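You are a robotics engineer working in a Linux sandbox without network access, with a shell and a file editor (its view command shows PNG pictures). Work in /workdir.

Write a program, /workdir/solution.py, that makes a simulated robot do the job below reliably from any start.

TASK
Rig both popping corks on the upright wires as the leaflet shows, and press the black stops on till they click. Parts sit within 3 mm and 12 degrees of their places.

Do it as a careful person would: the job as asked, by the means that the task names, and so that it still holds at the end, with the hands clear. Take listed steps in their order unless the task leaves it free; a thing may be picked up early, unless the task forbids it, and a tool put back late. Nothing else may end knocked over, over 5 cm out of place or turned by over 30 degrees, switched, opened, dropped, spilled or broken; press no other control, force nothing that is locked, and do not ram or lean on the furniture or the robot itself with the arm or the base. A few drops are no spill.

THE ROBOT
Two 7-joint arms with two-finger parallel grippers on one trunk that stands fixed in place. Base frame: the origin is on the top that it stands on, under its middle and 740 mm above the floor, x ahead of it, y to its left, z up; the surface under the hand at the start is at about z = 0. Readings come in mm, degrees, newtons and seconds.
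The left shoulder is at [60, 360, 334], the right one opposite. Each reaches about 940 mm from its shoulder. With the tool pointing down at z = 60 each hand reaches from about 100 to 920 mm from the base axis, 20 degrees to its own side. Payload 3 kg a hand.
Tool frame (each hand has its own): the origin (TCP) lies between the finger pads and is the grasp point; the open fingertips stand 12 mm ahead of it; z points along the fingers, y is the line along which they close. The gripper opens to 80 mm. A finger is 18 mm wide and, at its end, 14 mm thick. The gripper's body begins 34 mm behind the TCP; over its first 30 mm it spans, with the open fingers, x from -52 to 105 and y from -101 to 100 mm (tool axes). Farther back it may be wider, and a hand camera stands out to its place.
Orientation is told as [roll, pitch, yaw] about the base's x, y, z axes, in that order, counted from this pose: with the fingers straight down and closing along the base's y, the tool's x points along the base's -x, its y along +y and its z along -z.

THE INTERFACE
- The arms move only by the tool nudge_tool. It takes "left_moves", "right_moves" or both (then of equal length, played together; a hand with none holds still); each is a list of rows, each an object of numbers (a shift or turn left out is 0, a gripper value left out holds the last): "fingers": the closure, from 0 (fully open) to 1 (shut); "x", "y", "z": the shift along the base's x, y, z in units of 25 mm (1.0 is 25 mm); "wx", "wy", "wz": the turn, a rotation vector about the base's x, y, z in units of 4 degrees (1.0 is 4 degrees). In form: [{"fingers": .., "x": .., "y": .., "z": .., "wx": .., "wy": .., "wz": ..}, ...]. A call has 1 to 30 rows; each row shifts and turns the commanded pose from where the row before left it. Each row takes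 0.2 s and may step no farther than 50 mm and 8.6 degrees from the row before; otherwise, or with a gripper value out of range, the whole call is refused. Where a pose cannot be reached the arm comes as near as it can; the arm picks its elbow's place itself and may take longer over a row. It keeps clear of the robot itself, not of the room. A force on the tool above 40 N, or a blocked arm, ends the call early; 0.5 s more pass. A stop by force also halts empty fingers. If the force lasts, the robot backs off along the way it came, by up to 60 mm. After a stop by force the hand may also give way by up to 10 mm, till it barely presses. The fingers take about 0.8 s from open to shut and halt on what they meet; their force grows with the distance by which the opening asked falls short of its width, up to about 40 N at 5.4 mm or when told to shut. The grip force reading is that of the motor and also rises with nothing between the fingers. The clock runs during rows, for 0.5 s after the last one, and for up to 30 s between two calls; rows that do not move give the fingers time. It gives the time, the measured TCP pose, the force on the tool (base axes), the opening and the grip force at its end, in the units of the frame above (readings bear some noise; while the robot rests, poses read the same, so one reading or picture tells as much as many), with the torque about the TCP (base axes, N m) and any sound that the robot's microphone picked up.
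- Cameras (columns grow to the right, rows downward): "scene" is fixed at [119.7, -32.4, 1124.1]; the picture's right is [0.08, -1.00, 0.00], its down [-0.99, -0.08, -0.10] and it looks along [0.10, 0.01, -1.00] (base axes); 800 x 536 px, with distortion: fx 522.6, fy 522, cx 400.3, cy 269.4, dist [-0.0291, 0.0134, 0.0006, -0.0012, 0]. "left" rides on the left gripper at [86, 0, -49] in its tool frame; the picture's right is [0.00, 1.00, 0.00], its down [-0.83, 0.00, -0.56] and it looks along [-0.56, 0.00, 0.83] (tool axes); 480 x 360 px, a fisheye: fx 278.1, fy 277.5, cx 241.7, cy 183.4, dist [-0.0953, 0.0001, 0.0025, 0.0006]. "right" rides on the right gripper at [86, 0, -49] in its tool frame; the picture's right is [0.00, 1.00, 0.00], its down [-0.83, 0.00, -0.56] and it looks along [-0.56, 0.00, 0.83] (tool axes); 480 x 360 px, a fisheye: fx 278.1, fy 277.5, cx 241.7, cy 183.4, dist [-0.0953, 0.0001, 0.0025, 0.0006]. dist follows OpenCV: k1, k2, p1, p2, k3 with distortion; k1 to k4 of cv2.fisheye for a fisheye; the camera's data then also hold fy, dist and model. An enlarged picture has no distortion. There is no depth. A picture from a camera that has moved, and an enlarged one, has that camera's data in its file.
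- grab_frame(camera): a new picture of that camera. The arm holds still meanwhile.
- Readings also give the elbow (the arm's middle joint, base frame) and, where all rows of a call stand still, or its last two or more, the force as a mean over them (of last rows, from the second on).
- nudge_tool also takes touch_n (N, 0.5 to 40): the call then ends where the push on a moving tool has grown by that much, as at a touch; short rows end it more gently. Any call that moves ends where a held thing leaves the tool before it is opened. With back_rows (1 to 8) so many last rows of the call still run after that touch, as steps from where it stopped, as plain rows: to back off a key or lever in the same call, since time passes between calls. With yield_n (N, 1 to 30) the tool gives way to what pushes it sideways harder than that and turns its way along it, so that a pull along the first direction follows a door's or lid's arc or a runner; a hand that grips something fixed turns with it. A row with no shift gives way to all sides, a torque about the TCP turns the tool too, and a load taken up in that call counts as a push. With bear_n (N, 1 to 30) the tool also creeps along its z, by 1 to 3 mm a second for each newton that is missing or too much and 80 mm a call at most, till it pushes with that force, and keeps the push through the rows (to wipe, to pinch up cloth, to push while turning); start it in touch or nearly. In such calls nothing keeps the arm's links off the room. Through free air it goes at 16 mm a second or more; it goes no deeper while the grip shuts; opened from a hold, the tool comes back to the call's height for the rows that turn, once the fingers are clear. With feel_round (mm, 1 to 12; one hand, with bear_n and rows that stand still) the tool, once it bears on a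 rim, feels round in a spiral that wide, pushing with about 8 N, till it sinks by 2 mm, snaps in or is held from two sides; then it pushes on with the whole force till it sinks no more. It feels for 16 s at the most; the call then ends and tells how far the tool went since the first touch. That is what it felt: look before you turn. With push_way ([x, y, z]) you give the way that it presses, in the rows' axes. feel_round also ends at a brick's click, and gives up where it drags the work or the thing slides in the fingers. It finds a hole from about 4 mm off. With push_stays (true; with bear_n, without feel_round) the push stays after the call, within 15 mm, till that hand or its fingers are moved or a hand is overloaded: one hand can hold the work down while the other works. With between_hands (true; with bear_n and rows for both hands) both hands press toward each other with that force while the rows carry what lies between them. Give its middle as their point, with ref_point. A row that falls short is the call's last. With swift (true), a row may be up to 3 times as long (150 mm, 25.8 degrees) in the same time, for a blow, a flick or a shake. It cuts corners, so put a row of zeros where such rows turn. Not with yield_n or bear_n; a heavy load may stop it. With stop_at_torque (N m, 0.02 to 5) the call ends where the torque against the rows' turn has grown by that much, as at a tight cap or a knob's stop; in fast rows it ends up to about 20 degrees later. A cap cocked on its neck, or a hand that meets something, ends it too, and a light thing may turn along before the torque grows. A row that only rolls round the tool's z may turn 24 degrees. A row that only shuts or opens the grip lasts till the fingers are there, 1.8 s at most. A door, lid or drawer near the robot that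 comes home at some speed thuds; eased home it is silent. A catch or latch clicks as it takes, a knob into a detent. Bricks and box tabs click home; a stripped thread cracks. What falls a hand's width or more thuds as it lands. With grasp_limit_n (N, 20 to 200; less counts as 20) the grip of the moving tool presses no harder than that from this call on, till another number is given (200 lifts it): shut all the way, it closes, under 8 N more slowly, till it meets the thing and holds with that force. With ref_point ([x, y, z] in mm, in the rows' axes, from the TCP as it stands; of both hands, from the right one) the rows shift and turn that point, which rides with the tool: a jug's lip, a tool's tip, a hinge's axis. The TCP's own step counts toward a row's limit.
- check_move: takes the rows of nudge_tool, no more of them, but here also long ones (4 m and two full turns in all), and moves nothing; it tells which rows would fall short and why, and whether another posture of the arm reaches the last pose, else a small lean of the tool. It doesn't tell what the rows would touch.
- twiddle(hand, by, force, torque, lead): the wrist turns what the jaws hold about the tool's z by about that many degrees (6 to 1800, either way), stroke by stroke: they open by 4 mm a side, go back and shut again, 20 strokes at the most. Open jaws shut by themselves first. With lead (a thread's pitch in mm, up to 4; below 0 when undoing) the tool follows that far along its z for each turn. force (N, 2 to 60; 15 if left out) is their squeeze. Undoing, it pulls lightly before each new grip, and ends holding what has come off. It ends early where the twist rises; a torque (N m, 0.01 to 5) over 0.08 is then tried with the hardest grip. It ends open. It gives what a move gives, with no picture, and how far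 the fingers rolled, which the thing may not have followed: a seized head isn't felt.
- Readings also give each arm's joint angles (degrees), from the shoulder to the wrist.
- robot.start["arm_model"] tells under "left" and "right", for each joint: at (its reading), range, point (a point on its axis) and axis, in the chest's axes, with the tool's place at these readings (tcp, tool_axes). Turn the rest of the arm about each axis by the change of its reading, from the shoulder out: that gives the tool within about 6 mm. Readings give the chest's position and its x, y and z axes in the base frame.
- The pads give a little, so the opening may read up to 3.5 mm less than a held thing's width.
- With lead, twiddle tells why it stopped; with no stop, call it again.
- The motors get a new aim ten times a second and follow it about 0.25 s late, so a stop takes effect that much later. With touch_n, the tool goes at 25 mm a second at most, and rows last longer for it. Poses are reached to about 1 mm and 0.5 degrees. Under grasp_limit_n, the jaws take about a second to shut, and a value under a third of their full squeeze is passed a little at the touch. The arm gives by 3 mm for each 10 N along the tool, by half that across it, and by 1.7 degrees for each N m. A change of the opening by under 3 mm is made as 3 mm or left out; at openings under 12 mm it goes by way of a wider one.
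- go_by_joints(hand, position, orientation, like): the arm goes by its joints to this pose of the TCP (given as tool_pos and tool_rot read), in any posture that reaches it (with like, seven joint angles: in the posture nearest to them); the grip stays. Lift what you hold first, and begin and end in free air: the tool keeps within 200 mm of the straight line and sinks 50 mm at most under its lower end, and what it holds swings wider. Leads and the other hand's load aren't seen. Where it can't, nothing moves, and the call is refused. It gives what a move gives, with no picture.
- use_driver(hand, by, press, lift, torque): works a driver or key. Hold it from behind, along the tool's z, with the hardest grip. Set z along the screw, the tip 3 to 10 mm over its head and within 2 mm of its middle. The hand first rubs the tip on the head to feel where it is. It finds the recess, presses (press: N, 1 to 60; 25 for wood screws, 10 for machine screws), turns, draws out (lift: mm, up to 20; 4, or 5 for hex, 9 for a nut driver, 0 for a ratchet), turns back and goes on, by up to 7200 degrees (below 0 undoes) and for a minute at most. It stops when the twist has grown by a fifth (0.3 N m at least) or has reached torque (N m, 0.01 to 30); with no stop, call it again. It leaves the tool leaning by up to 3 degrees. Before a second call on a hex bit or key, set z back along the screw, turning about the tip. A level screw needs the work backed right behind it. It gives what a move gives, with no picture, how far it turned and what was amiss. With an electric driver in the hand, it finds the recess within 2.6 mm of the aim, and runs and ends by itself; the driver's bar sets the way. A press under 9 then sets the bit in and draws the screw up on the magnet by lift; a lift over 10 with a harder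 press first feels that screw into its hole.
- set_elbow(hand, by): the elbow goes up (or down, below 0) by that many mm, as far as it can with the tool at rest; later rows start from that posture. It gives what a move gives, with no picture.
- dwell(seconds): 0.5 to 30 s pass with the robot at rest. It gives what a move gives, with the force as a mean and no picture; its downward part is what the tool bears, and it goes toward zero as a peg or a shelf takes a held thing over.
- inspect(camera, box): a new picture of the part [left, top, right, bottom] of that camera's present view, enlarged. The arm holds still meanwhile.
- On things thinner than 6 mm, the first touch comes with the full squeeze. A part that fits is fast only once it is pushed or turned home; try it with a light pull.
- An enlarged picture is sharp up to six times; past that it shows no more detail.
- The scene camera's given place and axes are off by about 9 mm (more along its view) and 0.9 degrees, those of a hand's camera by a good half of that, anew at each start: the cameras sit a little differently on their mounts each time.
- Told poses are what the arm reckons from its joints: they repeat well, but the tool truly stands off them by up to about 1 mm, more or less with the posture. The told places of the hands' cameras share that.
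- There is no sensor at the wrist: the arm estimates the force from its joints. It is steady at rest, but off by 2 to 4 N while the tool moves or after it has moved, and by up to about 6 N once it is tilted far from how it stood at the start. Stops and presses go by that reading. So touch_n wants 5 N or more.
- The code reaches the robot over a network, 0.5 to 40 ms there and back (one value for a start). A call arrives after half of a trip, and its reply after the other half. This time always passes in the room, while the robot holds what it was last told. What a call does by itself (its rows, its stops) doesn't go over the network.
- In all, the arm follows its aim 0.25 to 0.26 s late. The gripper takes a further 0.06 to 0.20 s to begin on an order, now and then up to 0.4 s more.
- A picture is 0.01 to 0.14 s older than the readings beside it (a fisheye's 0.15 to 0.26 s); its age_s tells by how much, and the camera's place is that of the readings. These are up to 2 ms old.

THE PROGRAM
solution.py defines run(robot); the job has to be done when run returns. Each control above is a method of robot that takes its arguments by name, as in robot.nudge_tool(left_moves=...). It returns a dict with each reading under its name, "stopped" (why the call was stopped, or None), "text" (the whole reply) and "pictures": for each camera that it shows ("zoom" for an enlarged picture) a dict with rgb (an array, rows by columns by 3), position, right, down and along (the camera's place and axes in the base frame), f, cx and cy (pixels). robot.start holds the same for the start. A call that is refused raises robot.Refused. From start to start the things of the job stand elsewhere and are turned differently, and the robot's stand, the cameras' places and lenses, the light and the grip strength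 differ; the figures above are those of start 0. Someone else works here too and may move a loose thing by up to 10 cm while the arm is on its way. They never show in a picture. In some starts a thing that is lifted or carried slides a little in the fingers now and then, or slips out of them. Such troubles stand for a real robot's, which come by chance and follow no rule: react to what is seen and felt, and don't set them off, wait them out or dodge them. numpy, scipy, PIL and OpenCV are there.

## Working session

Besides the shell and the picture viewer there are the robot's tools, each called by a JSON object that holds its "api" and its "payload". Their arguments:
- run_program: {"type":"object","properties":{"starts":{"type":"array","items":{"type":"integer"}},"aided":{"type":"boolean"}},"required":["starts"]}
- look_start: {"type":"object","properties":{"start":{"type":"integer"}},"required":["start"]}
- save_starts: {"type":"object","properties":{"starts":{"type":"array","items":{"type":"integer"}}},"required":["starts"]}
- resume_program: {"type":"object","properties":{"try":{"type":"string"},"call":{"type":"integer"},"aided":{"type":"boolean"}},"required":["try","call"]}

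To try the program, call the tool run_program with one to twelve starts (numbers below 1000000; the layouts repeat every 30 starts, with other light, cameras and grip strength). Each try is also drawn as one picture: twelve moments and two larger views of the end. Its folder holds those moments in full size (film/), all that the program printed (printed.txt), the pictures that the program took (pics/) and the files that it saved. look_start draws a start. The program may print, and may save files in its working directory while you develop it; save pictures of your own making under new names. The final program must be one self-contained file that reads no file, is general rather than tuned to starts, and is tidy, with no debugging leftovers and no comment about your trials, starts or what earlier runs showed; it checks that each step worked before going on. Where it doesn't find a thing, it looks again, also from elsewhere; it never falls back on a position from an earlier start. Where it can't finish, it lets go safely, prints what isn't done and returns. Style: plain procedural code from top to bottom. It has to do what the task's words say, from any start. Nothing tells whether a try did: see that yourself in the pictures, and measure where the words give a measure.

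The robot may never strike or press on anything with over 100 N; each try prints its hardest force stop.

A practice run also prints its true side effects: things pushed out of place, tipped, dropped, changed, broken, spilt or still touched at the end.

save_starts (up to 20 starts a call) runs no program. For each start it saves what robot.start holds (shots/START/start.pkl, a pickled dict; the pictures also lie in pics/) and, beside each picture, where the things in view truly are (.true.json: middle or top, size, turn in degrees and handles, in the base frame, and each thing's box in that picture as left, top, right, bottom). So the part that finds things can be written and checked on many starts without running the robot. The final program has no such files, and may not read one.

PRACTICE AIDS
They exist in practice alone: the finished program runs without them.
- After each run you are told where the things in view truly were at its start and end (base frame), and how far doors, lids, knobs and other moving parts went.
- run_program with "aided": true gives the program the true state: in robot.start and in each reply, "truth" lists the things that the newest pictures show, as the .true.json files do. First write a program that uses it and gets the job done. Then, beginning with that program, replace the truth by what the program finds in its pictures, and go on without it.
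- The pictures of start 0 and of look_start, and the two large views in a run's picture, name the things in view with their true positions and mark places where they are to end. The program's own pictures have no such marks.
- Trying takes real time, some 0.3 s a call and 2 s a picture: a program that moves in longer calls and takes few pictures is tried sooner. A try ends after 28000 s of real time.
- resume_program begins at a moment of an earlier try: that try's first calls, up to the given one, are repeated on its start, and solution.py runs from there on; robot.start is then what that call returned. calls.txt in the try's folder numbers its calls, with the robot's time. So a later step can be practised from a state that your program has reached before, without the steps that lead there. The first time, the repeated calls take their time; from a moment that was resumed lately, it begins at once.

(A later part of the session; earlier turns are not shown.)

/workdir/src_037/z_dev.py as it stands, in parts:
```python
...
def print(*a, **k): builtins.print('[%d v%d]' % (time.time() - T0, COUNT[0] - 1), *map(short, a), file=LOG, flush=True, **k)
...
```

```bash
cd /workdir && sed -n 830,1220p solution.py
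```

```text
def fingertip_drop(pitch):
    """How far under the TCP the fingertips reach, with a little to spare."""
    return 1 + 12.3 * np.cos(np.radians(pitch)) + 9 * abs(np.sin(np.radians(pitch)))


def grip_point(part, closing):
    """Where jaws that close along this line are to meet the part."""
    return part['middle'] + KINDS[part['kind']]['grip'] * part['axis'] * (abs(part['axis'] @ closing) < .7)


def grasp_pose(part, yaw, pitch, slide):
    """Where to hold the part, with the fingers clear of the ground and the hand's body clear of the part."""
    pose = np.r_[grip_point(part, heading(yaw + 90)) + slide * heading(yaw), yaw, pitch]
    pose = backed(pose, max(0, -28 - surface(in_tool(pose, part), KINDS[part['kind']]['profile'])[..., 2].min()))
    pose[2] = max(pose[2], support_under(part['middle']) + fingertip_drop(pitch))
    return pose


def grasp_of(part, yaw, pitch, slide, tight, solids):
    """One way to take the part, with the room that it leaves and the cost of its flaws.

    Only a square grasp, across the part's axis, holds it so that it can be threaded.
    """
    kind, closing = KINDS[part['kind']], heading(yaw + 90)
    skew = np.degrees(np.arcsin(min(abs(part['axis'] @ closing), 1))) * (not upright(part))
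    width = 2 * (kind['half'] if skew > 44.5 else kind['radius'])
    opening = min(np.ptp(surface(part, kind['profile']) @ closing) + (6 if tight else 10 + width / 10), 80)
    pose = grasp_pose(part, yaw, pitch, slide)
    room, held = clearance([pose], np.r_[hand_balls(width, opening), SIGHT_BALLS], solids), in_tool(pose, part)
    x, _, z = grip_point(held, [0, 1, 0])
    flaws = 3 * max(abs(x) - 4, z - 8, 0) ** 2 + abs(slide) / 2
    flaws += 8 * max(4.5 - room, 0) + 12 * tight + 1000 * (room < .5)
    across = abs(np.cross(held['axis'], unit(CAMERA_AT))[1])  # a camera that looks along the hole sees it best
    cost = flaws + 12 * across + max(pitch - 30, 0) / 3.5 + min(skew, 105 - skew)
    return {'pose': pose, 'slide': slide, 'width': width, 'opening': opening, 'held': held,
            'square': skew < 13, 'room': room, 'flaws': flaws, 'cost': cost}


def grasps(part, pitches):
    """The ways to take the part that leave room for the hand, for either hand and with the ways out of them."""
    solids, found = all_solids(part), []
    if upright(part):
        yaws = range(-180, 180, 5)
    else:
        yaws = bearing(part['axis']) + np.unique([(sign * skew + half) % 360 for skew in GRASP_SKEWS
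                                                  for sign in (1, -1) for half in (0, 180)])
    for yaw, pitch in itertools.product(yaws, pitches):
        grasp = grasp_of(part, (yaw + 180) % 360 - 180, pitch, 0, False, solids)
        if grasp['flaws'] > 1 and grasp['room'] > -5:
            variants = [grasp_of(part, grasp['pose'][3], pitch, slide, tight, solids)
                        for slide in (0, -2, 2, -4.5, 4.5) for tight in (False, True)]
            grasp = min(variants, key=lambda variant: variant['cost'])
        for hand, turn in itertools.product(SIDE, (-360, 0, 360)):
            pose = grasp['pose'] + [0, 0, 0, turn, 0]
            if grasp['room'] >= .5 and abs(pose[3]) < 270:
                strain = abs(pose[3] + SIDE[hand] * 20) * .03 - np.clip(SIDE[hand] * pose[1], -300, 150) * .04
                failures = sum(np.abs(pose - earlier).max() < 22 for earlier in job['tried'])
                cost = grasp['cost'] + strain + 20 * failures
                found += [dict(grasp, hand=hand, pose=pose, out=out, cost=cost + 6 * (out is UP))
                          for out in (-tool_axes(pose)[:, 2], UP)[:1 + (pitch != 0)]]
    return found


def parking_pose(hand):
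    return np.array([400., SIDE[hand] * 450, 400, 0, 25])


def over(grasp, height=HOVER):
    return shifted(grasp['pose'], height * grasp['out'])


def balls_of(grasp, holding):
    return hand_balls(grasp['width'], grasp['opening'], grasp['held'] if holding else None)


def way_to_pick(part, grasp, slack):
    """The way from the parking place down to the part, and the state once it is lifted; None if there is none."""
    hand, solids, balls = grasp['hand'], all_solids(part), balls_of(grasp, False)
    if clearance(between(grasp['pose'], over(grasp), 12, 3), balls_of(grasp, True), solids) >= 0:
        way, state = free_way(hand, (parking_pose(hand), job[hand]['rest']), [over(grasp)], balls, solids)
        if way and follow(hand, state, [grasp['pose']], balls, solids, slack):
            return way + [grasp['pose']], state
    return None, None


def hemmed_in(part):
    """Whether the part will leave the hand or the forearm little room once the corks are on the wires."""
    if part['kind'] in CORKS or not still_loose(part['kind']):
        return False
    wires = job['wires']
    job['wires'] = [dict(wire, parts=wire['parts'] + [on_wire(wire, kind)]) for wire, kind in zip(wires, CORKS)]
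    roomy = sorted((grasp for grasp in grasps(part, GRASP_PITCHES) if grasp['room'] > 3), key=lambda g: g['cost'])
    easy = any(way_to_pick(part, grasp, 0)[0] for grasp in roomy)
    job['wires'] = wires
    return not easy


def upright_pitch(held):
    """The tool's pitch at which the held part stands upright."""
    return np.degrees(np.arctan2(held['axis'][0], -held['axis'][2]))


def holding_pose(held, yaw, foot):
    """The tool's pose at which the held part stands upright with its foot at this point."""
    pose = np.array([0, 0, 0, yaw, upright_pitch(held)])
    return shifted(pose, foot + KINDS[held['kind']]['half'] * UP - tool_axes(pose) @ held['middle'])


def threading_depth(kind):
    """How far the part is led down the wire: the stop to its seat, the others till the tip is past the fingers."""
    return STOP_DEPTH if kind == 'black stop' else KINDS[kind]['half'] + KINDS[kind]['grip'] + 12


def ways_to_thread(grasp, state, wire):
    """Ways to put the held part on the wire: the part as held, top end first, and the poses.

    The third and the fourth pose are to either side of the wire, where the camera sees it past the fingers.
    """
    hand, held, tip, solids = grasp['hand'], grasp['held'], wire['foot'] + WIRE_TOP * UP, all_solids(wire)
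    ends = [held, dict(held, axis=-held['axis'])][:1 + KINDS[held['kind']]['either_way']]
    ends = [end for end in ends if grasp['square'] and abs(upright_pitch(end)) < 100]
    ways = itertools.product(ends, range(-240, 241, 15))
    for end, yaw in sorted(ways, key=lambda way: abs(way[1] + SIDE[hand] * 20) + abs(upright_pitch(way[0]) - 60) * 3):
        above, down = (holding_pose(end, yaw, tip + UP * z) for z in (OVER_TIP, -threading_depth(end['kind'])))
        aside = (26 + grasp['width']) * tool_axes(above)[:, 1]
        sights = [shifted(backed(above, abs(above[4]) / 2.5), side * aside) for side in (1, -1)]
        if clearance([down], balls_of(grasp, False), solids) > 2:
            way, after = free_way(hand, state, sights + [above], balls_of(grasp, True), all_solids())
            if way and follow(hand, after, [down, raised(down)], balls_of(grasp, False), solids):
                yield end, way + [down, raised(down)]


def ways_to_take(part, wire, pitches=GRASP_PITCHES, detours=True):
    """Grasps, each with the way to it, the likeliest first.

    A direct grasp has two ways on to the wire, so that one is to spare. With any other, the part may have
    to make a detour: it is put elsewhere and taken anew.
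    """
    found, ways, offered, failures = grasps(part, pitches), {}, set(), []
    choices = [(grasp['cost'], True, 0, number) for number, grasp in enumerate(found)
               if grasp['square'] and (detours or grasp['cost'] < 20)]
    if detours:
        choices += [(grasp['cost'] + 35, False, 0, number) for number, grasp in enumerate(found)]
        choices += [(cost + 25, direct, MOST_SLACK, number) for cost, direct, _, number in choices]
    for _, direct, slack, number in sorted(choices):
        grasp = found[number]
        pitch = upright_pitch(grasp['held'])
        sort = grasp['hand'], round(pitch)
        upside_down = abs(pitch) > 95 and not KINDS[part['kind']]['either_way']
        if number in offered or direct and (upside_down or failures.count(sort) >= 3):
            continue
        if (number, slack) not in ways:
            ways[number, slack] = way_to_pick(part, grasp, slack)
        way, state = ways[number, slack]
        if state and (not direct or len(list(itertools.islice(ways_to_thread(grasp, state, wire), 2))) == 2):
            offered.add(number)
            yield grasp, way
        elif state:
            failures.append(sort)


def ways_to_set_down(grasp, wire):
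    """Ways to put the held part on a free spot of the table, first those from where it can go straight to the wire.

    The last way leads back to where it was taken.
    """
    hand, held, pitch, solids = grasp['hand'], grasp['held'], grasp['pose'][4], all_solids()
    lowest = surface(carried(0, tool_axes([0, 0, 0, 0, pitch]), held), KINDS[held['kind']]['profile'])[..., 2].min()
    height, spare = max(.5 - lowest, fingertip_drop(pitch)), []
    free = [np.array([x, y, 5.]) for x in range(160, 600, 40) for y in range(-480, 481, 40)]
    free = [spot for spot in free if gaps(spot, solids[1:]) > 35 + KINDS[held['kind']]['half']]
    free.sort(key=lambda spot: np.linalg.norm(spot - wire['foot'] - [-40, 0, 0]))
    for spot, yaw in itertools.product(free[:60:4], (0, 45, -45, 90, -90, 135, -135, 180, -180)):
        pose = np.r_[spot[:2], height, yaw, pitch]
        way, _ = free_way(hand, state_of(hand), [shifted(pose, 20 * UP), pose], balls_of(grasp, True), solids)
        if way and next(ways_to_take(carried(pose[:3], tool_axes(pose), held), wire, detours=False), None):
            yield way
        elif way:
            spare.append(way)
    yield from spare
    back = [over(grasp)] if near(job[hand]['pose'], over(grasp)) else route(job[hand]['pose'], over(grasp))
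    yield back + [grasp['pose']]


# ---------------------------------------------------------------- getting about

def go(hand, poses, **options):
    if not move(hand, poses, **options):
        raise Setback(f"the {hand} arm was stopped on its way ({job['reply']['stopped']})")


def first_reachable(hand, ways):
    return next((way for way in ways if reachable(hand, way)), None)


def settle(hand, pose, point=np.zeros(3)):
    """Go to the pose and trim it till this point, in tool axes, truly is where the pose would put it."""
    goal = pose[:3] + tool_axes(pose) @ point
    for _ in range(3):
        arrived = move(hand, [pose], step=10, touch_n=15)
        place, axes = measured(hand)
        miss = goal - place - axes @ point
        if not arrived or np.linalg.norm(miss) < .4:
            break
        pose = shifted(pose, miss)


def empty_hand(hand):
    return hand_balls(0, grip_width(hand))


def ways_to_park(hand):
    """Free ways to the parking place, some with a step aside first, and last the plain ways up."""
    pose, goal = job[hand]['pose'], parking_pose(hand)
    if 'parts' in job:
        balls, solids = empty_hand(hand), all_solids()
        for step in [np.zeros(3)] + [length * heading(yaw) for length in (40, 90) for yaw in range(0, 360, 45)]:
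            state = follow(hand, state_of(hand), [shifted(pose, step)], balls, solids)
            way = state and free_way(hand, state, [goal], balls, solids)[0]
            if way:
                yield [state[0]] + way
    yield route(pose, goal)
    yield [raised(pose)]


def park(hand):
    """Take the hand out of the way, with the arm in the posture that it first had there."""
    arm, goal = job[hand], parking_pose(hand)
    if not near(arm['pose'], goal):
        way = first_reachable(hand, ways_to_park(hand))
        if way is None:
            raise Setback(f"the {hand} arm finds no way out")
        go(hand, way)
    angles = state_of(hand)[1]
    if np.abs(arm.setdefault('rest', angles) - angles).max() > 12:
        go(hand, [np.r_[arm['pose'][:2], goal[2], arm['pose'][3:]]])
        job['reply'] = job['robot'].go_by_joints(
            hand=hand, position=goal[:3].tolist(), orientation=[0, goal[4], 0], like=arm['rest'].tolist())
        arm['pose'] = goal
        adopt_measured(hand)


def park_both():
    for hand in SIDE:
        park(hand)


def travel(hand, goal):
    """Take the empty hand to the pose by a free way. Gives False, and stays, where there is none."""
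    way, _ = free_way(hand, state_of(hand), [goal], empty_hand(hand), all_solids())
    if not way:
        return False
    park(OTHER[hand])
    if not reachable(hand, way):
        return False
    go(hand, way)
    return True


def vantages(point, distance, pitches):
    """Take one hand after the other to places with a clear view of the point, and give that hand each time."""
    def cost(way):
        hand, pitch, yaw = way
        return (abs(yaw) + 50 * pitches.index(pitch) - np.clip(SIDE[hand] * point[1], -300, 150) * .5
                - 30 * (not near(job[hand]['pose'], parking_pose(hand))))

    for hand, pitch, yaw in sorted(itertools.product(SIDE, pitches, (0, 45, -45, 90, -90)), key=cost):
        pose = viewpoint(point, distance, yaw, pitch)
        eye = pose[:3] + tool_axes(pose) @ CAMERA_AT
        if not hidden(eye, point + 25 * unit(eye - point), 12) and travel(hand, pose):
            set_jaws(hand, 80)
            yield hand


# ---------------------------------------------------------------- getting to know the cameras and the table

# Edges of a finger's pad, in tool axes and from its gripping face.
PAD_LINES = np.array([[(8.7, 9.4, -4), (8.7, 9.4, 8)], [(8.7, 1, -5.3), (8.7, 8, -5.3)],
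                      [(8, 8.2, -5.3), (-8, 8.2, -5.3)], [(-8.7, 1, -5.3), (-8.7, 8, -5.3)],
                      [(8.7, 2, 9.95), (8.7, 12, 9.95)]])
TABLE_TONES = np.array([-.19, -.12])
TURNS_ASIDE = (-90, -70, 90, -50, 60)


def with_mount(view, mount):
    return dict(view, camera=camera_of(view, mount))


def pad_edges(view, shift):
    lines = PAD_LINES + [0, view['width'] / 2, 0]
    lines = view['place'] + np.concatenate([lines, lines * [1, -1, 1]]) @ view['axes'].T
    return line_edges(with_mount(view, np.r_[shift, 0, 0, 0]), lines[:, 0], lines[:, 1], 10)


def dot_edges(view, stand):
    return joined([ring_edges(view, dot + 8 * CIRCLE, np.ones(len(CIRCLE))) for dot in placed(stand, DOTS_ON_STAND)])


def learn_camera_place(hand):
    """Find where the camera sits by the finger pads in its pictures, at two openings: roughly first, then closely."""
    mount = job[hand]['mount']
    for margin in (32, 20):
        views = []
        for width in (46, 20):
            set_jaws(hand, width)
            views.append(look(hand, measured(hand)[0], margin + width / 2))
        guesses = [(mount[:3] + CAMERA_AXES @ [right, down, 0] + back * unit(CAMERA_AT), [8, 8, 8])
                   for right in (-10, 0, 10) for down in (-10, 0, 10) for back in range(-28, 29, 2)]
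        score, shift = fit(views, pad_edges, guesses, 55, tries=6)[0]
        if score < .35:
            raise Setback(f"the {hand} camera didn't make out its fingers")
        mount[:3] = refine(views, pad_edges, shift, np.full(3, 3.), np.zeros((2, 2)), 4)
    set_jaws(hand, 80)


def learn_camera_turn(hand):
    """Find how the camera is turned, and the stand's exact place, by the two dots seen from several sides."""
    middle, side, seen = placed(job['stand'], DOTS_ON_STAND).mean(0), SIDE[hand], []
    park(OTHER[hand])
    for aside, yaws, pitch in ((-100, [0], 26), (160, [0], 26), (0, TURNS_ASIDE, 34), (0, TURNS_ASIDE, 10)):
        ways = ([viewpoint(middle + [0, side * aside, 0], 440, side * yaw, pitch)] for yaw in yaws)
        way = first_reachable(hand, ways)
        if way is None:
            continue
        go(hand, way)
        view = look(hand, middle, 80)
        score, stand = fit([view], dot_edges, [(job['stand'], [20, 20, 3])], 25 * scale_at(view, middle))[0]
        if score > .5:
            seen.append((view, project(view, placed(stand, DOTS_ON_STAND))))

    def misses(numbers):
        mount, dots = np.r_[job[hand]['mount'][:3], numbers[:3]], placed(numbers[3:], DOTS_ON_STAND)
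        errors = [(project(with_mount(view, mount), dots) - pixels) * 400 / view['f'] for view, pixels in seen]
        return np.r_[np.ravel(errors), numbers[:3] * .4]

    if len(seen) < 3:
        raise Setback(f"the {hand} camera didn't make out the stand")
    numbers = least_squares(misses, np.r_[0, 0, 0, job['stand']]).x
    job[hand]['mount'][3:], job['stand'] = numbers[:3], numbers[3:]


def learn_cast(hand, views):
    """Set the camera's colours by the table, the coolest large thing that it sees."""
    views = [view for view in views if view['hand'] == hand]
    tones = np.concatenate([view['tones'][::8, ::8, :2].reshape(-1, 2) for view in views])
    cast = np.r_[np.median(tones[tones.sum(1) < np.median(tones.sum(1))], axis=0) - TABLE_TONES, 0]
    job[hand]['cast'] += cast
    for view in views:
        view['tones'] -= cast


def survey(wider):
    """Pictures of the table from above, tile by tile; the wider survey looks from between the first one's places."""
    views = []
    for hand in SIDE:
        park_both()
        for row, y in enumerate(range(450 + 90 * wider, -1, -180)):
            for x in range(160 - 90 * wider, 611, 180)[::(-1) ** row]:
                tile = np.array([x, SIDE[hand] * y, 0.])
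                pose = viewpoint(tile, 480, 0, 34 + (340 - x) / 9)
                if reachable(hand, [pose]):
                    go(hand, [pose], width=80)
                    views.append(look(hand, tile, 140))
    return views


def find_stand(views):
    """The stand's [x, y, yaw], by its orange and its green dot."""
    orange, green = ([on_level(view, pixel, STAND_TOP) for view in views
                      for pixel in spots(view, colour, 8 * scale_at(view, on_level(view, middle_of(view), STAND_TOP)))]
                     for colour in ('orange', 'green'))
    pairs = sorted(itertools.product(orange, green), key=lambda pair: abs(np.linalg.norm(pair[0] - pair[1]) - 100))
    for left, right in pairs[:12]:
        middle, yaw = (left + right) / 2, bearing(left - right) - 90
        pose = viewpoint(middle, 440, 0, 26)
        if abs(np.linalg.norm(left - right) - 100) < 15 and reachable('right', [pose]):
            go('right', [pose])
            view = look('right', middle, 80)
            x, y, _ = middle - turned(yaw) @ DOTS_ON_STAND.mean(0)
            guesses = [([x, y, yaw + turn], [20, 20, 3]) for turn in range(-9, 10, 3)]
            score, stand = fit([view], dot_edges, guesses, 20 * scale_at(view, middle))[0]
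            if score > .8:
                return stand
    raise Setback("the stand wasn't found")


def note_survey(views):
    for view in views:
        view['camera'] = camera_of(view)
    note_furniture(views)
    note_parts([part for view in views for part in parts_in(dict(view))])
```

```bash
cd /workdir && sed -n 1220,1590p solution.py
```

```text
    note_parts([part for view in views for part in parts_in(dict(view))])


def learn_scene(wider):
    park_both()
    for hand in SIDE:
        go(hand, [shifted(parking_pose(hand), [-90 * wider, 0, 0])])
        learn_camera_place(hand)
    views = survey(wider)
    for hand in SIDE:
        learn_cast(hand, views)
    job['stand'] = find_stand(views)
    for hand in ('right', 'left'):
        learn_camera_turn(hand)
    job['wires'] = [{'foot': foot, 'parts': [], 'clicked': False} for foot in placed(job['stand'], WIRES_ON_STAND)]
    note_survey(views)


def set_up():
    """Learn the cameras and what is on the table, and where that fails, try again from other places."""
    for wider in (False, True, False):
        try:
            return learn_scene(wider)
        except (Setback, job['robot'].Refused) as trouble:
            print(f'Looking around: {trouble}.')
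    raise Impasse("the things on the table couldn't be made out")


# ---------------------------------------------------------------- picking a part up

def forget(part):
    job['parts'] = [other for other in job['parts'] if other is not part]


def confirmed(view, part):
    """Whether the close view bears out an earlier find, or can't tell. Of a cork it shows only a piece."""
    if depth_in(view, part['middle']) < 60 or hidden(view['camera'][0], part['middle'], 3):
        return True
    if part['kind'] in CORKS:
        return colour_share(view, part) > .15
    return resting_part(view, part['kind'], part['middle'], 4, 20)['score'] > LEAST_MATCH


def glance_at(part):
    """Look anew at the part and around it. Gives the part as it is now, or None if it isn't there."""
    forget(part)
    kinds = look_alikes(KINDS[part['kind']]['colour'])
    for hand in itertools.islice(vantages(part['middle'], 420, (4, 18, 58, 34)), 2):
        note_parts(job['parts'] + [other for other in parts_in(look(hand, part['middle'], 140)) if apart(other, part)])
        view = look(hand, part['middle'], 50)
        seen = max((resting_part(view, kind, part['middle'], 15, 15, part) for kind in kinds), key=score_of)
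        if seen['score'] > LEAST_MATCH:
            seen['checked'] = True
            job['parts'] = [seen] + [other for other in job['parts'] if apart(other, seen) and confirmed(view, other)]
            return seen
    return None


def loose_part(kind, wire):
    """The loose part of this kind that lies handiest for the wire, freshly seen."""
    aside = wire['foot'] - placed(job['stand'], [0, 0, 0])
    for wider in (None, False, True):
        if wider is not None:
            note_survey(survey(wider))
        for _ in range(6):
            known = sorted((part for part in job['parts'] if part['kind'] == kind), key=score_of, reverse=True)
            known = known or [part for part in job['parts']
                              if KINDS[part['kind']]['colour'] == KINDS[kind]['colour'] and 'checked' not in part]
            if not known:
                break
            part = max(known[:still_loose(kind)], key=lambda part: part['middle'] @ aside)
            part = part if part.pop('just_seen', False) else glance_at(part)
            if part and part['kind'] == kind:
                return part
    raise Impasse(f"no loose {kind} was found")


def hover(part, grasp, way):
    """Take the open hand over the part, and fit the grasp to what it sees there. Gives the part as seen."""
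    hand, pose, kind = grasp['hand'], grasp['pose'], KINDS[part['kind']]
    go(hand, way[:2], width=grasp['opening'])
    if not follow(hand, state_of(hand), way[2:], balls_of(grasp, False), all_solids(part), MOST_SLACK + 1):
        raise Setback("as the arm stands now, it would touch something")
    go(hand, way[2:-1])
    seen = resting_part(look(hand, part['middle'], 22 + kind['half']), part['kind'], part['middle'], 8, 15, part)
    if seen['score'] < .4:
        raise Setback("it is no longer in its place")
    if kind['either_way'] and seen['axis'] @ part['axis'] < 0:
        seen['axis'] = -seen['axis']
    forget(part)
    job['parts'].append(seen)
    seen['checked'] = True
    turn = 0 if upright(seen) else (bearing(seen['axis']) - bearing(part['axis']) + 180) % 360 - 180
    for yaw in (pose[3] + turn, pose[3]):
        grasp['pose'] = grasp_pose(seen, yaw, pose[4], grasp['slide'])
        balls, descent = balls_of(grasp, False) - [0, 0, 0, 1.5], [over(grasp, 25), grasp['pose']]
        aligned = abs(yaw - pose[3] - turn) < 6 and seen['axis'] @ part['axis'] > .9
        if aligned and follow(hand, state_of(hand), descent, balls, all_solids(seen), MOST_SLACK + 1):
            return seen
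    seen['just_seen'] = True
    raise Setback("from close by, the grasp doesn't fit")


def pick(part, wire):
    """Take the part and lift it, by a grasp that lets it go straight to the wire if there is one."""
    park_both()
    for grasp, way in itertools.chain(ways_to_take(part, wire), ways_to_take(part, wire, FINE_PITCHES)):
        if reachable(grasp['hand'], way + way[-2:0:-1]):
            break
    else:
        job['dead_ends'] += 1
        raise Setback("there is no way to take it")
    hand = grasp['hand']
    job['tried'].append(grasp['pose'])
    part = hover(part, grasp, way)
    settle(hand, over(grasp, 25))
    move(hand, [shifted(job[hand]['pose'], -25 * grasp['out'])], step=5, touch_n=8)
    place = measured(hand)[0]
    if np.linalg.norm(place - grasp['pose'][:3]) < 3.5:
        set_jaws(hand, 0)
    if abs(grip_width(hand) + 1 - grasp['width']) > max(3.5, grasp['width'] / 10):
        set_jaws(hand, grasp['opening'])
        go(hand, [over(grasp)])
        raise Setback("it didn't come between the fingers")
    forget(part)
    job['grasp'] = dict(grasp, held=in_tool(np.r_[place, grasp['pose'][3:]], part))
    carry([over(grasp)])


def holds():
    """Whether the part that was picked is still in the fingers."""
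    return job['grasp'] is not None and grip_width(job['grasp']['hand']) > job['grasp']['width'] / 2


def carry(poses):
    arrived = move(job['grasp']['hand'], poses)
    if not holds():
        raise Setback('it slipped out of the fingers')
    if not arrived:
        raise Setback(f"the arm was stopped on its way ({job['reply']['stopped']})")


def see_held():
    """Note how the part sits in the fingers now: as before, unless the picture clearly shows that it slid."""
    def part_of(numbers):
        return dict(held, middle=np.array([numbers[0], 0, numbers[1]]), axis=turned(0, numbers[2])[:, 2])

    def model(view, numbers):
        return held_edges(view, carried(view['place'], view['axes'], part_of(numbers)))

    hand, held = job['grasp']['hand'], job['grasp']['held']
    if abs(held['axis'][1]) > .7:
        return held
    view = look(hand, carried(*measured(hand), held)['middle'], KINDS[held['kind']]['half'] + 16)
    before = np.r_[held['middle'][::2], np.degrees(np.arctan2(*held['axis'][::2]))]
    scale, down = scale_at(view, view['place']), -view['axes'][2, ::2]
    still = fit([view], model, [(before, [.3, .3, .8])], 1.5 * scale)[0]
    guesses = [(before + [*slid * down, turn], [1, 1, 6]) for slid in (0, 4, 8, 12) for turn in range(-45, 46, 15)]
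    slid = fit([view], model, guesses, 7 * scale, tries=5)[0]
    score, numbers = slid if slid[0] > still[0] + .3 else still
    if score > .45:
        job['grasp']['held'] = part_of(numbers)
    return job['grasp']['held']


def let_go(way):
    """Open the fingers a little and take them away through these poses."""
    grasp, job['grasp'] = job['grasp'], None
    set_jaws(grasp['hand'], grasp['opening'])
    go(grasp['hand'], way)


def set_down(wire):
    """Put the held part on a free spot of the table."""
    hand, held = job['grasp']['hand'], see_held()
    way = first_reachable(hand, ways_to_set_down(job['grasp'], wire))
    if way is None:
        raise Impasse(f"no place was found to put the {held['kind']} down")
    carry(way[:-1])
    move(hand, way[-1:], step=5, touch_n=6)
    job['parts'].append(carried(*measured(hand), held))
    let_go([shifted(way[-2], HOVER * UP)])


# ---------------------------------------------------------------- threading

FUNNEL_RADIUS = 3.4


def wire_edges(view, tip):
    sides = tip + WIRE_RADIUS * unit(np.cross(tip - view['camera'][0], UP)) * [[1], [-1]]
    return line_edges(view, sides - 2 * UP, sides - 16 * UP, 15)


def sight_wire(wire, sights):
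    """Where the wire's tip is for the holding hand, by pictures from the two poses as far as they are clear."""
    hand, views = job['grasp']['hand'], []
    tip = wire['foot'] + WIRE_TOP * UP + job[hand]['wire_offset']
    for pose in sights:
        carry([pose])
        views.append(look(hand, tip - 6 * UP, 22))
    score, seen = fit(views, wire_edges, [(tip, [3, 3, .01])], 4 * scale_at(views[0], tip))[0]
    change = (seen - tip) * np.clip((score - .5) / .25, 0, 1)
    job[hand]['wire_offset'] += change / 2
    return tip + change


def next_aim(misses):
    """Where to aim, from the tip as seen. Each miss is an aim and the place where the part's foot came to rest.

    The nearer the tip is to the middle of the funnel in that foot, the deeper the part sinks.
    """
    aims = np.array([[x, y, 0] for x in range(-20, 21) for y in range(-20, 21)]) / 4
    levels = [foot[2] + np.maximum(FUNNEL_RADIUS - np.hypot(*(aims - foot).T[:2]), 0) for _, foot in misses]
    levels.append(aims[:, 2])
    tried = sum(np.linalg.norm(aims - aim, axis=1) < 1.5 for aim, _ in misses)
    return aims[((aims ** 2).sum(1) / 6 + 2 * len(levels) * np.var(levels, axis=0) + 8 * tried).argmin()]


def foot_of(held):
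    return held['middle'] - KINDS[held['kind']]['half'] * held['axis']


def lower(hand, wire, by, force):
    """Lower the hand till it meets the force, and note whether a stop clicks home on the wire."""
    move(hand, [shifted(job[hand]['pose'], -by * UP)], step=3, touch_n=force)
    wire['clicked'] |= any(sound in str(job['reply'].get('heard')) for sound in ('snap', 'click'))


def press(hand, wire, forces):
    """Press on with one force after the other, till the stop clicks."""
    for force in forces:
        if not wire['clicked']:
            lower(hand, wire, 3 + force / 2.5, force)


def press_from_above(wire):
    """Press a stop that sits on the wire with the tips of the shut fingers."""
    knob = wire['foot'] + UP * (WIRE_TOP - STOP_DEPTH + 2 * KINDS['black stop']['half'])
    for hand, yaw in itertools.product(SIDE, (0, 90, -90)):
        if travel(hand, np.r_[knob + 60 * UP, yaw, 0]):
            set_jaws(hand, 0)
            settle(hand, np.r_[knob + 24 * UP, yaw, 0])
            lower(hand, wire, 16, 8)
            press(hand, wire, (16, 24, 32))
            go(hand, [raised(job[hand]['pose'])])
            break
    if not wire['clicked']:
        raise Setback("it didn't click")


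def thread(wire):
    """Put the held part on the wire and let go of it."""
    grasp = job['grasp']
    hand = grasp['hand']
    see_held()
    for planned, way in ways_to_thread(grasp, state_of(hand), wire):
        if reachable(hand, way):
            break
    else:
        raise Setback("it has to be taken anew to reach the wire")
    grasp['held'], yaw = planned, way[-1][3]
    carry(way[:3])
    tip, misses = sight_wire(wire, way[2:4]), []
    for _ in range(9):
        held, aim = see_held(), tip + next_aim(misses)
        if held['axis'] @ planned['axis'] < .95:
            raise Setback("it has turned in the fingers")
        carry([holding_pose(held, yaw, aim + OVER_TIP * UP)])
        settle(hand, holding_pose(held, yaw, aim + 5 * UP), foot_of(held))
        lower(hand, wire, 5 + threading_depth(held['kind']), 11)
        foot = foot_of(carried(*measured(hand), held))
        if foot[2] < WIRE_TOP - 5 or wire['clicked']:
            break
        misses.append((aim - tip, foot - tip))
        carry([shifted(job[hand]['pose'], OVER_TIP * UP)])
    else:
        raise Setback("it didn't go onto the wire")
    if held['kind'] == 'black stop':
        press(hand, wire, (16, 22))
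    let_go([raised(job[hand]['pose'])])


def sits_on(wire, kind):
    """Whether a part of this kind is seen in its place as the next on the wire."""
    due = on_wire(wire, kind)
    for hand in itertools.islice(vantages(due['middle'], 360, (0, -10, 14)), 3):
        view = look(hand, due['middle'], 50)
        seen = best_part(view, lambda middle: dict(due, middle=middle), [(due['middle'], [1, 1, 4])], 6)
        if seen['score'] > LEAST_MATCH:
            return True
    return False


# ---------------------------------------------------------------- the job

def rig(wire, kind):
    """Bring a part of the kind onto the wire, beginning anew after each setback."""
    lifted = troubled = False
    job['dead_ends'] = 0
    for tries_left in range(16, -1, -1):
        try:
            if holds():
                set_down(wire)
                lifted = False
            job['grasp'] = None
            if troubled:
                park_both()
            if lifted and sits_on(wire, kind):
                if kind == 'black stop' and not wire['clicked']:
                    press_from_above(wire)
                wire['parts'].append(on_wire(wire, kind))
                return
            lifted = troubled = False
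            if not tries_left or job['dead_ends'] == 4:
                break
            pick(loose_part(kind, wire), wire)
            lifted = True
            thread(wire)
        except (Setback, job['robot'].Refused) as trouble:
            print(f'The {kind}: {trouble}.')
            troubled = True
    raise Impasse(f"the {kind} couldn't be put on its wire")


def clear_gaps():
    """Move the parts that the corks would hem in to free spots, while the hand still gets at them."""
    wire = job['wires'][0]
    for _ in range(5):
        try:
            if holds():
                set_down(wire)
            job['grasp'] = None
            park_both()
            part = next(filter(hemmed_in, job['parts']), None)
            if part is None:
                return
            part = glance_at(part)
            if part:
                pick(part, wire)
        except (Setback, job['robot'].Refused) as trouble:
            print(f'Making room: {trouble}.')


def wind_up():
    """Put down what is still held, take the hands clear, and tell what isn't done."""
    try:
        if holds():
            set_down(job['wires'][0])
        park_both()
    except (Setback, Impasse, job['robot'].Refused) as trouble:
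        print(f"The hands couldn't be taken clear: {trouble}.")
    for number, (dot, kinds) in enumerate(zip(('orange', 'green'), zip(*STEPS))):
        done = len(job['wires'][number]['parts']) if job['wires'] else 0
        state = f"still lacks: {', '.join(kinds[done:])}" if kinds[done:] else 'is rigged'
        print(f'The wire by the {dot} dot {state}.')


def run(robot):
    begin(robot)
    try:
        set_up()
        for step in STEPS:
            if step == CORKS:
                clear_gaps()
            for wire, kind in zip(job['wires'], step):
                rig(wire, kind)
    except Impasse as trouble:
        print(f'Giving up: {trouble}.')
    wind_up()
```

```bash
cd /workdir && cp solution.py solution_040.py.bak && sed -n 266,280p runs/039_start1142/calls.txt | cut -c1-900; cat > solution.py <<'EOF'
def run(robot):
    s = robot.start
    print(s['text'])
    robot.grab_frame(camera='scene')
    robot.grab_frame(camera='right')
    robot.grab_frame(camera='left')
    robot.inspect(camera='scene', box=[300, 0, 520, 150])
EOF
```

```text
266 320.5 s check_move
267 327.6 s nudge_tool
268 331.3 s nudge_tool
269 333.4 s nudge_tool
270 333.4 s inspect
271 335.9 s nudge_tool
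272 337.0 s nudge_tool
273 338.1 s nudge_tool
274 340.2 s nudge_tool
275 341.1 s nudge_tool
276 342.6 s nudge_tool
277 342.6 s inspect
278 344.6 s check_move
279 351.1 s nudge_tool
280 355.2 s nudge_tool
```

{"api": "resume_program", "payload": {"try": "039_start1142", "call": 274, "aided": true}}

```text
start 1142: the program ran to its end; ended at 340 s after 4 calls; force stops 0; side effects: none; picture: runs/040_start1142/film.png
truly, at the start (base frame, mm): egg weight middle [456.0, -82.0, 11.0], turned -60.0 degrees; brass bead middle [449.0, -175.0, 7.0], turned 8.0 degrees; orange popping cork middle [236.0, -201.0, 43.0], turned -34.0 degrees; red bead middle [498.0, -41.0, 7.0], turned -103.0 degrees; egg weight middle [383.0, 180.0, 21.0], turned 109.0 degrees; brass bead middle [305.0, -62.0, 7.0], turned -69.0 degrees; green popping cork middle [350.0, 341.0, 33.0], turned -111.0 degrees; blue bead middle [434.0, 173.0, 17.0], turned -82.0 degrees; line stop middle [291.0, -400.0, 7.0], turned 13.0 degrees; line stop middle [452.0, -418.0, 7.0], turned -114.0 degrees; cork leaflet middle [657.0, -193.0, 133.0], turned -80.0 degrees; cork peg board middle [473.0, 159.0, 9.0], turned -91.0 degrees
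truly, at the end (base frame, mm): egg weight middle [390.0, -110.0, 61.0], turned -51.0 degrees; brass bead middle [391.0, -110.0, 79.0], turned -7.0 degrees; orange popping cork middle [236.0, -201.0, 43.0], turned -34.0 degrees; red bead middle [498.0, -41.0, 7.0], turned -103.0 degrees; egg weight middle [390.0, -10.0, 61.0], turned 114.0 degrees; brass bead middle [390.0, -10.0, 79.0], turned -67.0 degrees; blue bead middle [434.0, 173.0, 17.0], turned -82.0 degrees; line stop middle [291.0, -400.0, 7.0], turned 13.0 degrees; line stop middle [452.0, -418.0, 7.0], turned -114.0 degrees; cork peg board middle [473.0, 159.0, 9.0], turned -91.0 degrees; cork leaflet middle [657.0, -193.0, 133.0], turned -80.0 degrees; bead peg board middle [320.0, -271.0, 9.0], turned -92.0 degrees
clock: 340.2
left_tool_pos: [498.7, -41.9, 15.2]
left_tool_rot: [0.1, 20.9, 140.1]
left_force: [-0.5, -0.7, 1.1]
left_mean force: [-0.35, -0.8, 0.92]
left_torque: [-0.08, -0.12, 0.1]
left_grip_width: 25.5
left_grasp_force: 0.2
left_joint angles: [42.5, 39.0, -3.3, 125.7, -20.5, -5.9, -158.8]
left_elbow: [256.8, 186.0, 528.1]
right_tool_pos: [399.2, -449.7, 400.4]
right_tool_rot: [-0.1, 24.7, 0.1]
right_force: [-0.6, 1.6, 0.1]
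right_mean force: [-0.61, 1.5, 0.14]
right_torque: [-0.14, -0.07, 0.14]
right_grip_width: 79.5
right_grasp_force: 0.0
right_joint angles: [1.9, -21.6, -11.8, 128.1, -8.0, 97.6, -7.6]
right_elbow: [19.0, -378.2, 658.3]
left joints allow a turn about the tool's z of: [90.0, -360.0]
chest position: [0.0, -0.1, 333.9]
chest axes: [[1.0, 0.0, 0.0], [0.0, 1.0, 0.0], [0.0, 0.0, 1.0]]
```

```bash
cd /workdir && cp solution_040.py.bak solution.py && ls runs/039_start1142 runs/040_start1142 runs/040_start1142/pics; grep -n -i -B12 -A12 'stop' runs/039_start1142/log.txt | grep -v 'black stop' | cut -c1-260 | sed -n 1,90p; head -5 runs/039_start1142/calls.txt
```

```text
runs/039_start1142:
calls.txt
film
film.png
log.txt
pics
printed.txt
solution.py
views

runs/040_start1142:
calls.txt
film
film.png
pics
printed.txt
solution.py

runs/040_start1142/pics:
312_scene.json
312_scene.png
313_right.json
313_right.png
314_left.json
314_left.png
315_zoom.json
315_zoom.png
16-[97 v34]
17-[389.42 -59.12  -0.13]
18-[ 564.46 -209.21   10.  ]
19-([472. 160.  -2.] [ 320. -270.   -2.])
20-{orange cork [ 235.46 -199.63   42.98] [ 0. -0.  1.] 1.39}
21-{green cork [349.86 341.11  32.97] [ 0. -0.  1.] 1.24}
22-{brass bead [305.01 -61.39   6.5 ] [ 0. -0.  1.] 1.22}
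23-{brass bead [ 450.28 -174.29    6.49] [-0.  0.  1.] 1.22}
24-{red bead [498.36 -39.7    7.  ] [-0. -0.  1.] 1.21}
25-{blue bead [434.08 173.74  16.99] [-0. -0.  1.] 1.21}
26-{egg weight [382.7  180.22  21.  ] [0. 0. 1.] 1.14}
27-{egg weight [456.32 -80.8   11.  ] [ 0. -0.  1.] 0.96}
30-[97 v34] ===== egg weight
31-[105 v36] glance left {egg weight [382.7  180.22  21.  ] [0. 0. 1.] 1.14} {egg weight [383.09 180.84  21.  ] [ 0. -0.  1.] 0.92}
32-[109 v36] grasp {[383.09 180.84  26.15 -20.    30.  ] 0 15.00 26.50 {egg weight [-2.58  0.    4.46] [ 0.5   0.   -0.87] 0.92 True} True 4.81 0.00 0.06 left [ 0.47 -0.17  0.87]} 110.00
33-[113 v37] hover {egg weight [383.   180.19  20.97] [-0. -0.  1.] 1.17}
34-[116 v37] approach [-0.4  -0.29  0.35] None
35-[117 v37] grip 14.30 (0.80 -1.20 5.30)
36-[120 v38] held [ -3.01   4.65 150.  ] still (0.84 [ -2.93   4.72 150.36]) slid (0.84 [ -2.89   4.71 150.55]) 
37-[120 v38] way -15.00 29.64 170.00
38-[127 v40] wire 0.48 [ -0.26  -0.37 192.  ] [0. 0. 0.]
39-[128 v41] held [ -2.93   4.72 150.36] still (0.74 [ -2.91   4.71 150.48]) slid (0.74 [ -2.89   4.71 150.54]) 
40-[135 v41] lower [ -0.31  -0.6  168.86] False (-0.40 -1.90 2.90) None
41-[136 v41] let go thud
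--
76-[237 v62] way 15.00 29.56 110.00
77-[246 v64] wire 0.61 [  0.46  -0.85 192.  ] [ 0.36 -0.61  0.  ]
78-[247 v65] held [ -5.52   8.31 150.44] still (1.25 [ -5.37   8.28 151.  ]) slid (1.28 [ -4.93   8.02 151.76]) 
79-[255 v65] lower [  0.52  -0.54 174.36] False (-0.60 0.50 0.10) None
80-[255 v65] let go thud
81-[259 v66] sits brass bead 1.12 [ 0.08 -0.24  1.94]
82-[262 v66] hemmed {red bead [498.05 -40.65   7.  ] [ 0. -0.  1.] 1.23}
83-[266 v68] glance right {red bead [498.05 -40.65   7.  ] [ 0. -0.  1.] 1.23} {red bead [497.83 -40.1    7.  ] [ 0. -0.  1.] 1.22}
84-[273 v68] grasp {[ 499.37  -41.39   15.71 -220.     21.  ] -2 14 25.40 {red bead [-4.99 -0.    7.41] [ 0.36 -0.   -0.93] 1.22 True} True 3.88 8.86 24.12 left [-0.27  0.23  0.93]} 170.00
85-[279 v69] hover {red bead [497.3  -40.37   7.08] [-0. -0.  1.] 1.20}
86-[282 v69] approach [-0.03 -0.24 -0.51] None
87-[283 v69] grip 12.90 (-0.40 -0.70 1.30)
88:[284 v69] STOPPED carry pick stopped in row 6 (left hand): the force on the tool passed its limit at 40 N (the readings are from after the  (483.30 -30.00 68.90)
89:[284 v69] Making room: the arm was stopped on its way (stopped in row 6 (left hand): the force on the tool passed its limit at 40 N (the readings are from after the stop); the commanded pose is now the measured one).
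90-[285 v70] held [ -4.9    6.82 159.  ] still (1.27 [ -4.54   7.19 158.77]) slid (1.29 [ -4.01   6.9  158.43]) 
91-[288 v70] set down [ 280.      0.     15.86 -135.     21.  ] 250.00
92-[298 v70] let go None
93-[311 v70] hemmed None
94-[311 v70] ===== orange cork
95-[318 v72] glance right {orange cork [ 235.46 -199.63   42.98] [ 0. -0.  1.] 1.39} {orange cork [ 237.71 -200.04   42.98] [0. 0. 1.] 0.92}
96-[321 v72] grasp {[ 237.71 -200.04   61.98   20.     30.  ] 0 40.80 54.87 {orange cork [-9.5   0.   16.45] [ 0.5  -0.   -0.87] 0.92 True} True 34.01 0.00 0.06 right [0.47 0.17 0.87]} 113.94
97-[324 v73] hover {orange cork [ 236.38 -200.48   43.55] [ 0. -0.  1.] 1.32}
98-[328 v73] approach [ 0.82  0.18 -0.05] None
99-[329 v73] grip 39.80 (-0.70 0.80 0.30)
100-[331 v74] held [ -8.76  16.83 150.  ] still (1.04 [ -9.18  15.59 151.43]) slid (1.15 [ -9.04  15.35 151.25]) 
101-[331 v74] way 15.00 28.57 170.00
--
134-[442 v96] glance left {blue bead [434.29 173.59  16.99] [-0.  0.  1.] 1.22} {blue bead [433.95 173.55  16.98] [-0. -0.  1.] 1.19}
135-[447 v96] grasp {[433.95 173.55  26.15 -20.    30.  ] 0 14 25.40 {blue bead [-4.58  0.    7.94] [ 0.5  -0.   -0.87] 1.19 True} True 6.19 1.02 1.08 left [ 0.47 -0.17  0.87]} 110.00
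136-[450 v97] hover {blue bead [433.85 173.13  16.99] [ 0. -0.  1.] 1.20}
137-[453 v97] approach [-0.25 -0.43  0.25] None
138-[454 v97] grip 12.30 (0.40 0.90 3.70)
139-[456 v98] held [ -4.78   8.11 150.  ] still (1.36 [ -4.67   8.07 150.14]) slid (1.36 [ -4.4    7.94 150.16]) 
140-[456 v98] way -15.00 29.86 110.00
141-[465 v100] wire 0.46 [ -0.    -0.44 192.  ] [-0.03 -0.4  -0.  ]
142-[466 v101] held [ -4.67   8.07 150.14] still (1.13 [ -4.65   8.09 150.25]) slid (1.13 [ -4.66   8.1  150.5 ]) 
143-[474 v101] lower [ -0.36  -0.9  173.27] False (1.50 -0.50 2.80) None
144-[475 v101] let go None
145-[480 v102] sits blue bead 1.01 [ 0.05 -0.38  0.9 ]
150-[495 v105] approach [-0.47 -0.25 -0.11] None
151-[496 v105] grip 12.00 (-0.60 -0.30 1.00)
152-[498 v106] held [  -6.56    7.29 -111.09] still (0.64 [  -6.56    7.33 -111.25]) slid (0.66 [  -6.55    7.68 -105.66]) 
153-[499 v106] REFUSED thread 9 right hand would fall short: row 5, 8 (row 5: the arm would meet the robot's body; short by 11.0 mm and 0.0 degrees; another posture of the arm reaches the last pose)
154-[500 v106] way 225.00 -68.75 250.00
156-[515 v107] held [  -6.56    7.33 -111.25] still (0.59 [  -6.59    7.34 -111.23]) slid (0.70 [  -6.74    7.47 -110.16]) 
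157-[517 v107] set down [280.  -80.   16.2 135.   21. ] 170.00
158-[528 v107] let go None
162-[549 v110] approach [ 0.44 -0.13  0.25] None
163-[550 v110] grip 12.00 (0.10 1.60 1.90)
164-[552 v111] held [  7.22   7.44 115.23] still (0.81 [  7.1    7.35 115.66]) slid (0.81 [  7.12   7.32 116.19]) 
165-[552 v111] way 15.00 64.34 170.00
166-[565 v113] wire 1.03 [  0.16  -0.87 192.  ] [ 0.4  -0.74  0.  ]
167-[566 v114] held [  7.1    7.35 115.66] still (0.97 [  7.11   7.42 115.82]) slid (0.97 [  7.     7.51 115.81]) 
168-[571 v114] lower [  0.99  -0.87 182.49] False (-1.40 -0.40 4.50) None
169-[573 v114] lower [  0.54  -0.94 181.36] True (-1.60 0.10 0.40) snap
170-[573 v114] let go None
176-[591 v118] approach [-0.42  0.35 -0.2 ] None
177-[592 v118] grip 12.00 (1.80 0.50 1.90)
178-[594 v119] held [  4.78   7.38 101.89] still (0.69 [  4.95   7.56 101.73]) slid (0.71 [  5.02   7.62 101.05]) 
179-[594 v119] way -45.00 78.27 110.00
180-[607 v121] wire 1.02 [  0.58  -0.85 192.  ] [ 0.28 -0.81  0.  ]
181-[608 v122] held [  4.95   7.56 101.73] still (0.85 [  5.04   7.61 101.24]) slid (0.90 [ 4.81  7.9  99.98]) 
182-[613 v122] lower [  0.63  -0.76 182.5 ] False (-0.30 -1.60 3.80) None
183-[615 v122] lower [  0.69  -0.74 180.94] True (0.60 -1.40 1.00) snap
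184-[615 v122] let go None
1 0.0 s check_move
2 3.9 s nudge_tool
3 4.0 s check_move
4 7.1 s nudge_tool
5 8.2 s nudge_tool
```

```bash
cd /workdir && cat > solution.py <<'EOF'
def run(robot):
    s = robot.start
    print(s['text'])
    robot.grab_frame(camera='scene')
    robot.grab_frame(camera='right')
    robot.grab_frame(camera='left')
EOF
```

```text
(no output)
```

{"api": "resume_program", "payload": {"try": "039_start1142", "call": 276, "aided": true}}

```text
start 1142: the program ran to its end; ended at 343 s after 3 calls; force stops 1, the hardest at 40 N; side effects: pc bead0 is still touched; picture: runs/041_start1142/film.png
truly, at the start (base frame, mm): egg weight middle [456.0, -82.0, 11.0], turned -60.0 degrees; brass bead middle [449.0, -175.0, 7.0], turned 8.0 degrees; orange popping cork middle [236.0, -201.0, 43.0], turned -34.0 degrees; red bead middle [498.0, -41.0, 7.0], turned -103.0 degrees; egg weight middle [383.0, 180.0, 21.0], turned 109.0 degrees; brass bead middle [305.0, -62.0, 7.0], turned -69.0 degrees; green popping cork middle [350.0, 341.0, 33.0], turned -111.0 degrees; blue bead middle [434.0, 173.0, 17.0], turned -82.0 degrees; line stop middle [291.0, -400.0, 7.0], turned 13.0 degrees; line stop middle [452.0, -418.0, 7.0], turned -114.0 degrees; cork leaflet middle [657.0, -193.0, 133.0], turned -80.0 degrees; cork peg board middle [473.0, 159.0, 9.0], turned -91.0 degrees
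truly, at the end (base frame, mm): egg weight middle [390.0, -110.0, 61.0], turned -51.0 degrees; brass bead middle [391.0, -110.0, 79.0], turned -7.0 degrees; orange popping cork middle [236.0, -201.0, 43.0], turned -34.0 degrees; red bead middle [482.0, -29.0, 61.0], turned -119.0 degrees; egg weight middle [390.0, -10.0, 61.0], turned 114.0 degrees; brass bead middle [390.0, -10.0, 79.0], turned -67.0 degrees; green popping cork middle [350.0, 341.0, 33.0], turned -111.0 degrees; blue bead middle [434.0, 173.0, 17.0], turned -82.0 degrees; line stop middle [291.0, -400.0, 7.0], turned 13.0 degrees; line stop middle [452.0, -418.0, 7.0], turned -114.0 degrees; cork peg board middle [473.0, 159.0, 9.0], turned -91.0 degrees; cork leaflet middle [657.0, -193.0, 133.0], turned -80.0 degrees; bead peg board middle [320.0, -271.0, 9.0], turned -92.0 degrees
clock: 342.6
left_tool_pos: [483.2, -29.8, 68.8]
left_tool_rot: [0.1, 20.9, 140.1]
left_force: [-0.1, 2.1, 1.0]
left_mean force: [27.21, -19.0, -23.12]
left_torque: [-0.37, -0.1, -0.07]
left_grip_width: 12.9
left_grasp_force: 32.8
left_joint angles: [40.5, 28.8, -1.4, 132.6, -22.2, -2.5, -158.1]
left_elbow: [231.8, 216.0, 571.1]
right_tool_pos: [399.2, -449.6, 400.3]
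right_tool_rot: [-0.1, 24.7, 0.1]
right_force: [-1.0, 1.2, 0.1]
right_mean force: [-0.49, 1.62, 0.1]
right_torque: [-0.05, -0.09, 0.1]
right_grip_width: 79.5
right_grasp_force: 0.0
right_joint angles: [1.9, -21.6, -11.8, 128.1, -8.0, 97.6, -7.6]
right_elbow: [20.0, -378.2, 658.3]
left joints allow a turn about the tool's z of: [90.0, -350.0]
chest position: [0.0, -0.1, 333.9]
chest axes: [[1.0, 0.0, 0.0], [0.0, 1.0, 0.0], [0.0, 0.0, 1.0]]
stops so far: 1, the hardest at 40 N
stopped in row 6 (left hand): the force on the tool passed its limit at 40 N (the readings are from after the stop); the commanded pose is now the measured one
```

```bash
cd /workdir && cp solution_040.py.bak solution.py && ls runs/041_start1142/pics runs/041_start1142/film runs/041_start1142
```

```text
runs/041_start1142:
calls.txt
film
film.png
pics
printed.txt
solution.py

runs/041_start1142/film:
00_338s.png
01_338s.png
02_338s.png
03_343s.png
04_343s.png
05_343s.png
06_343s.png
07_343s.png
08_343s.png
09_343s.png
10_343s.png
11_343s.png

runs/041_start1142/pics:
315_scene.json
315_scene.png
316_right.json
316_right.png
317_left.json
317_left.png
```

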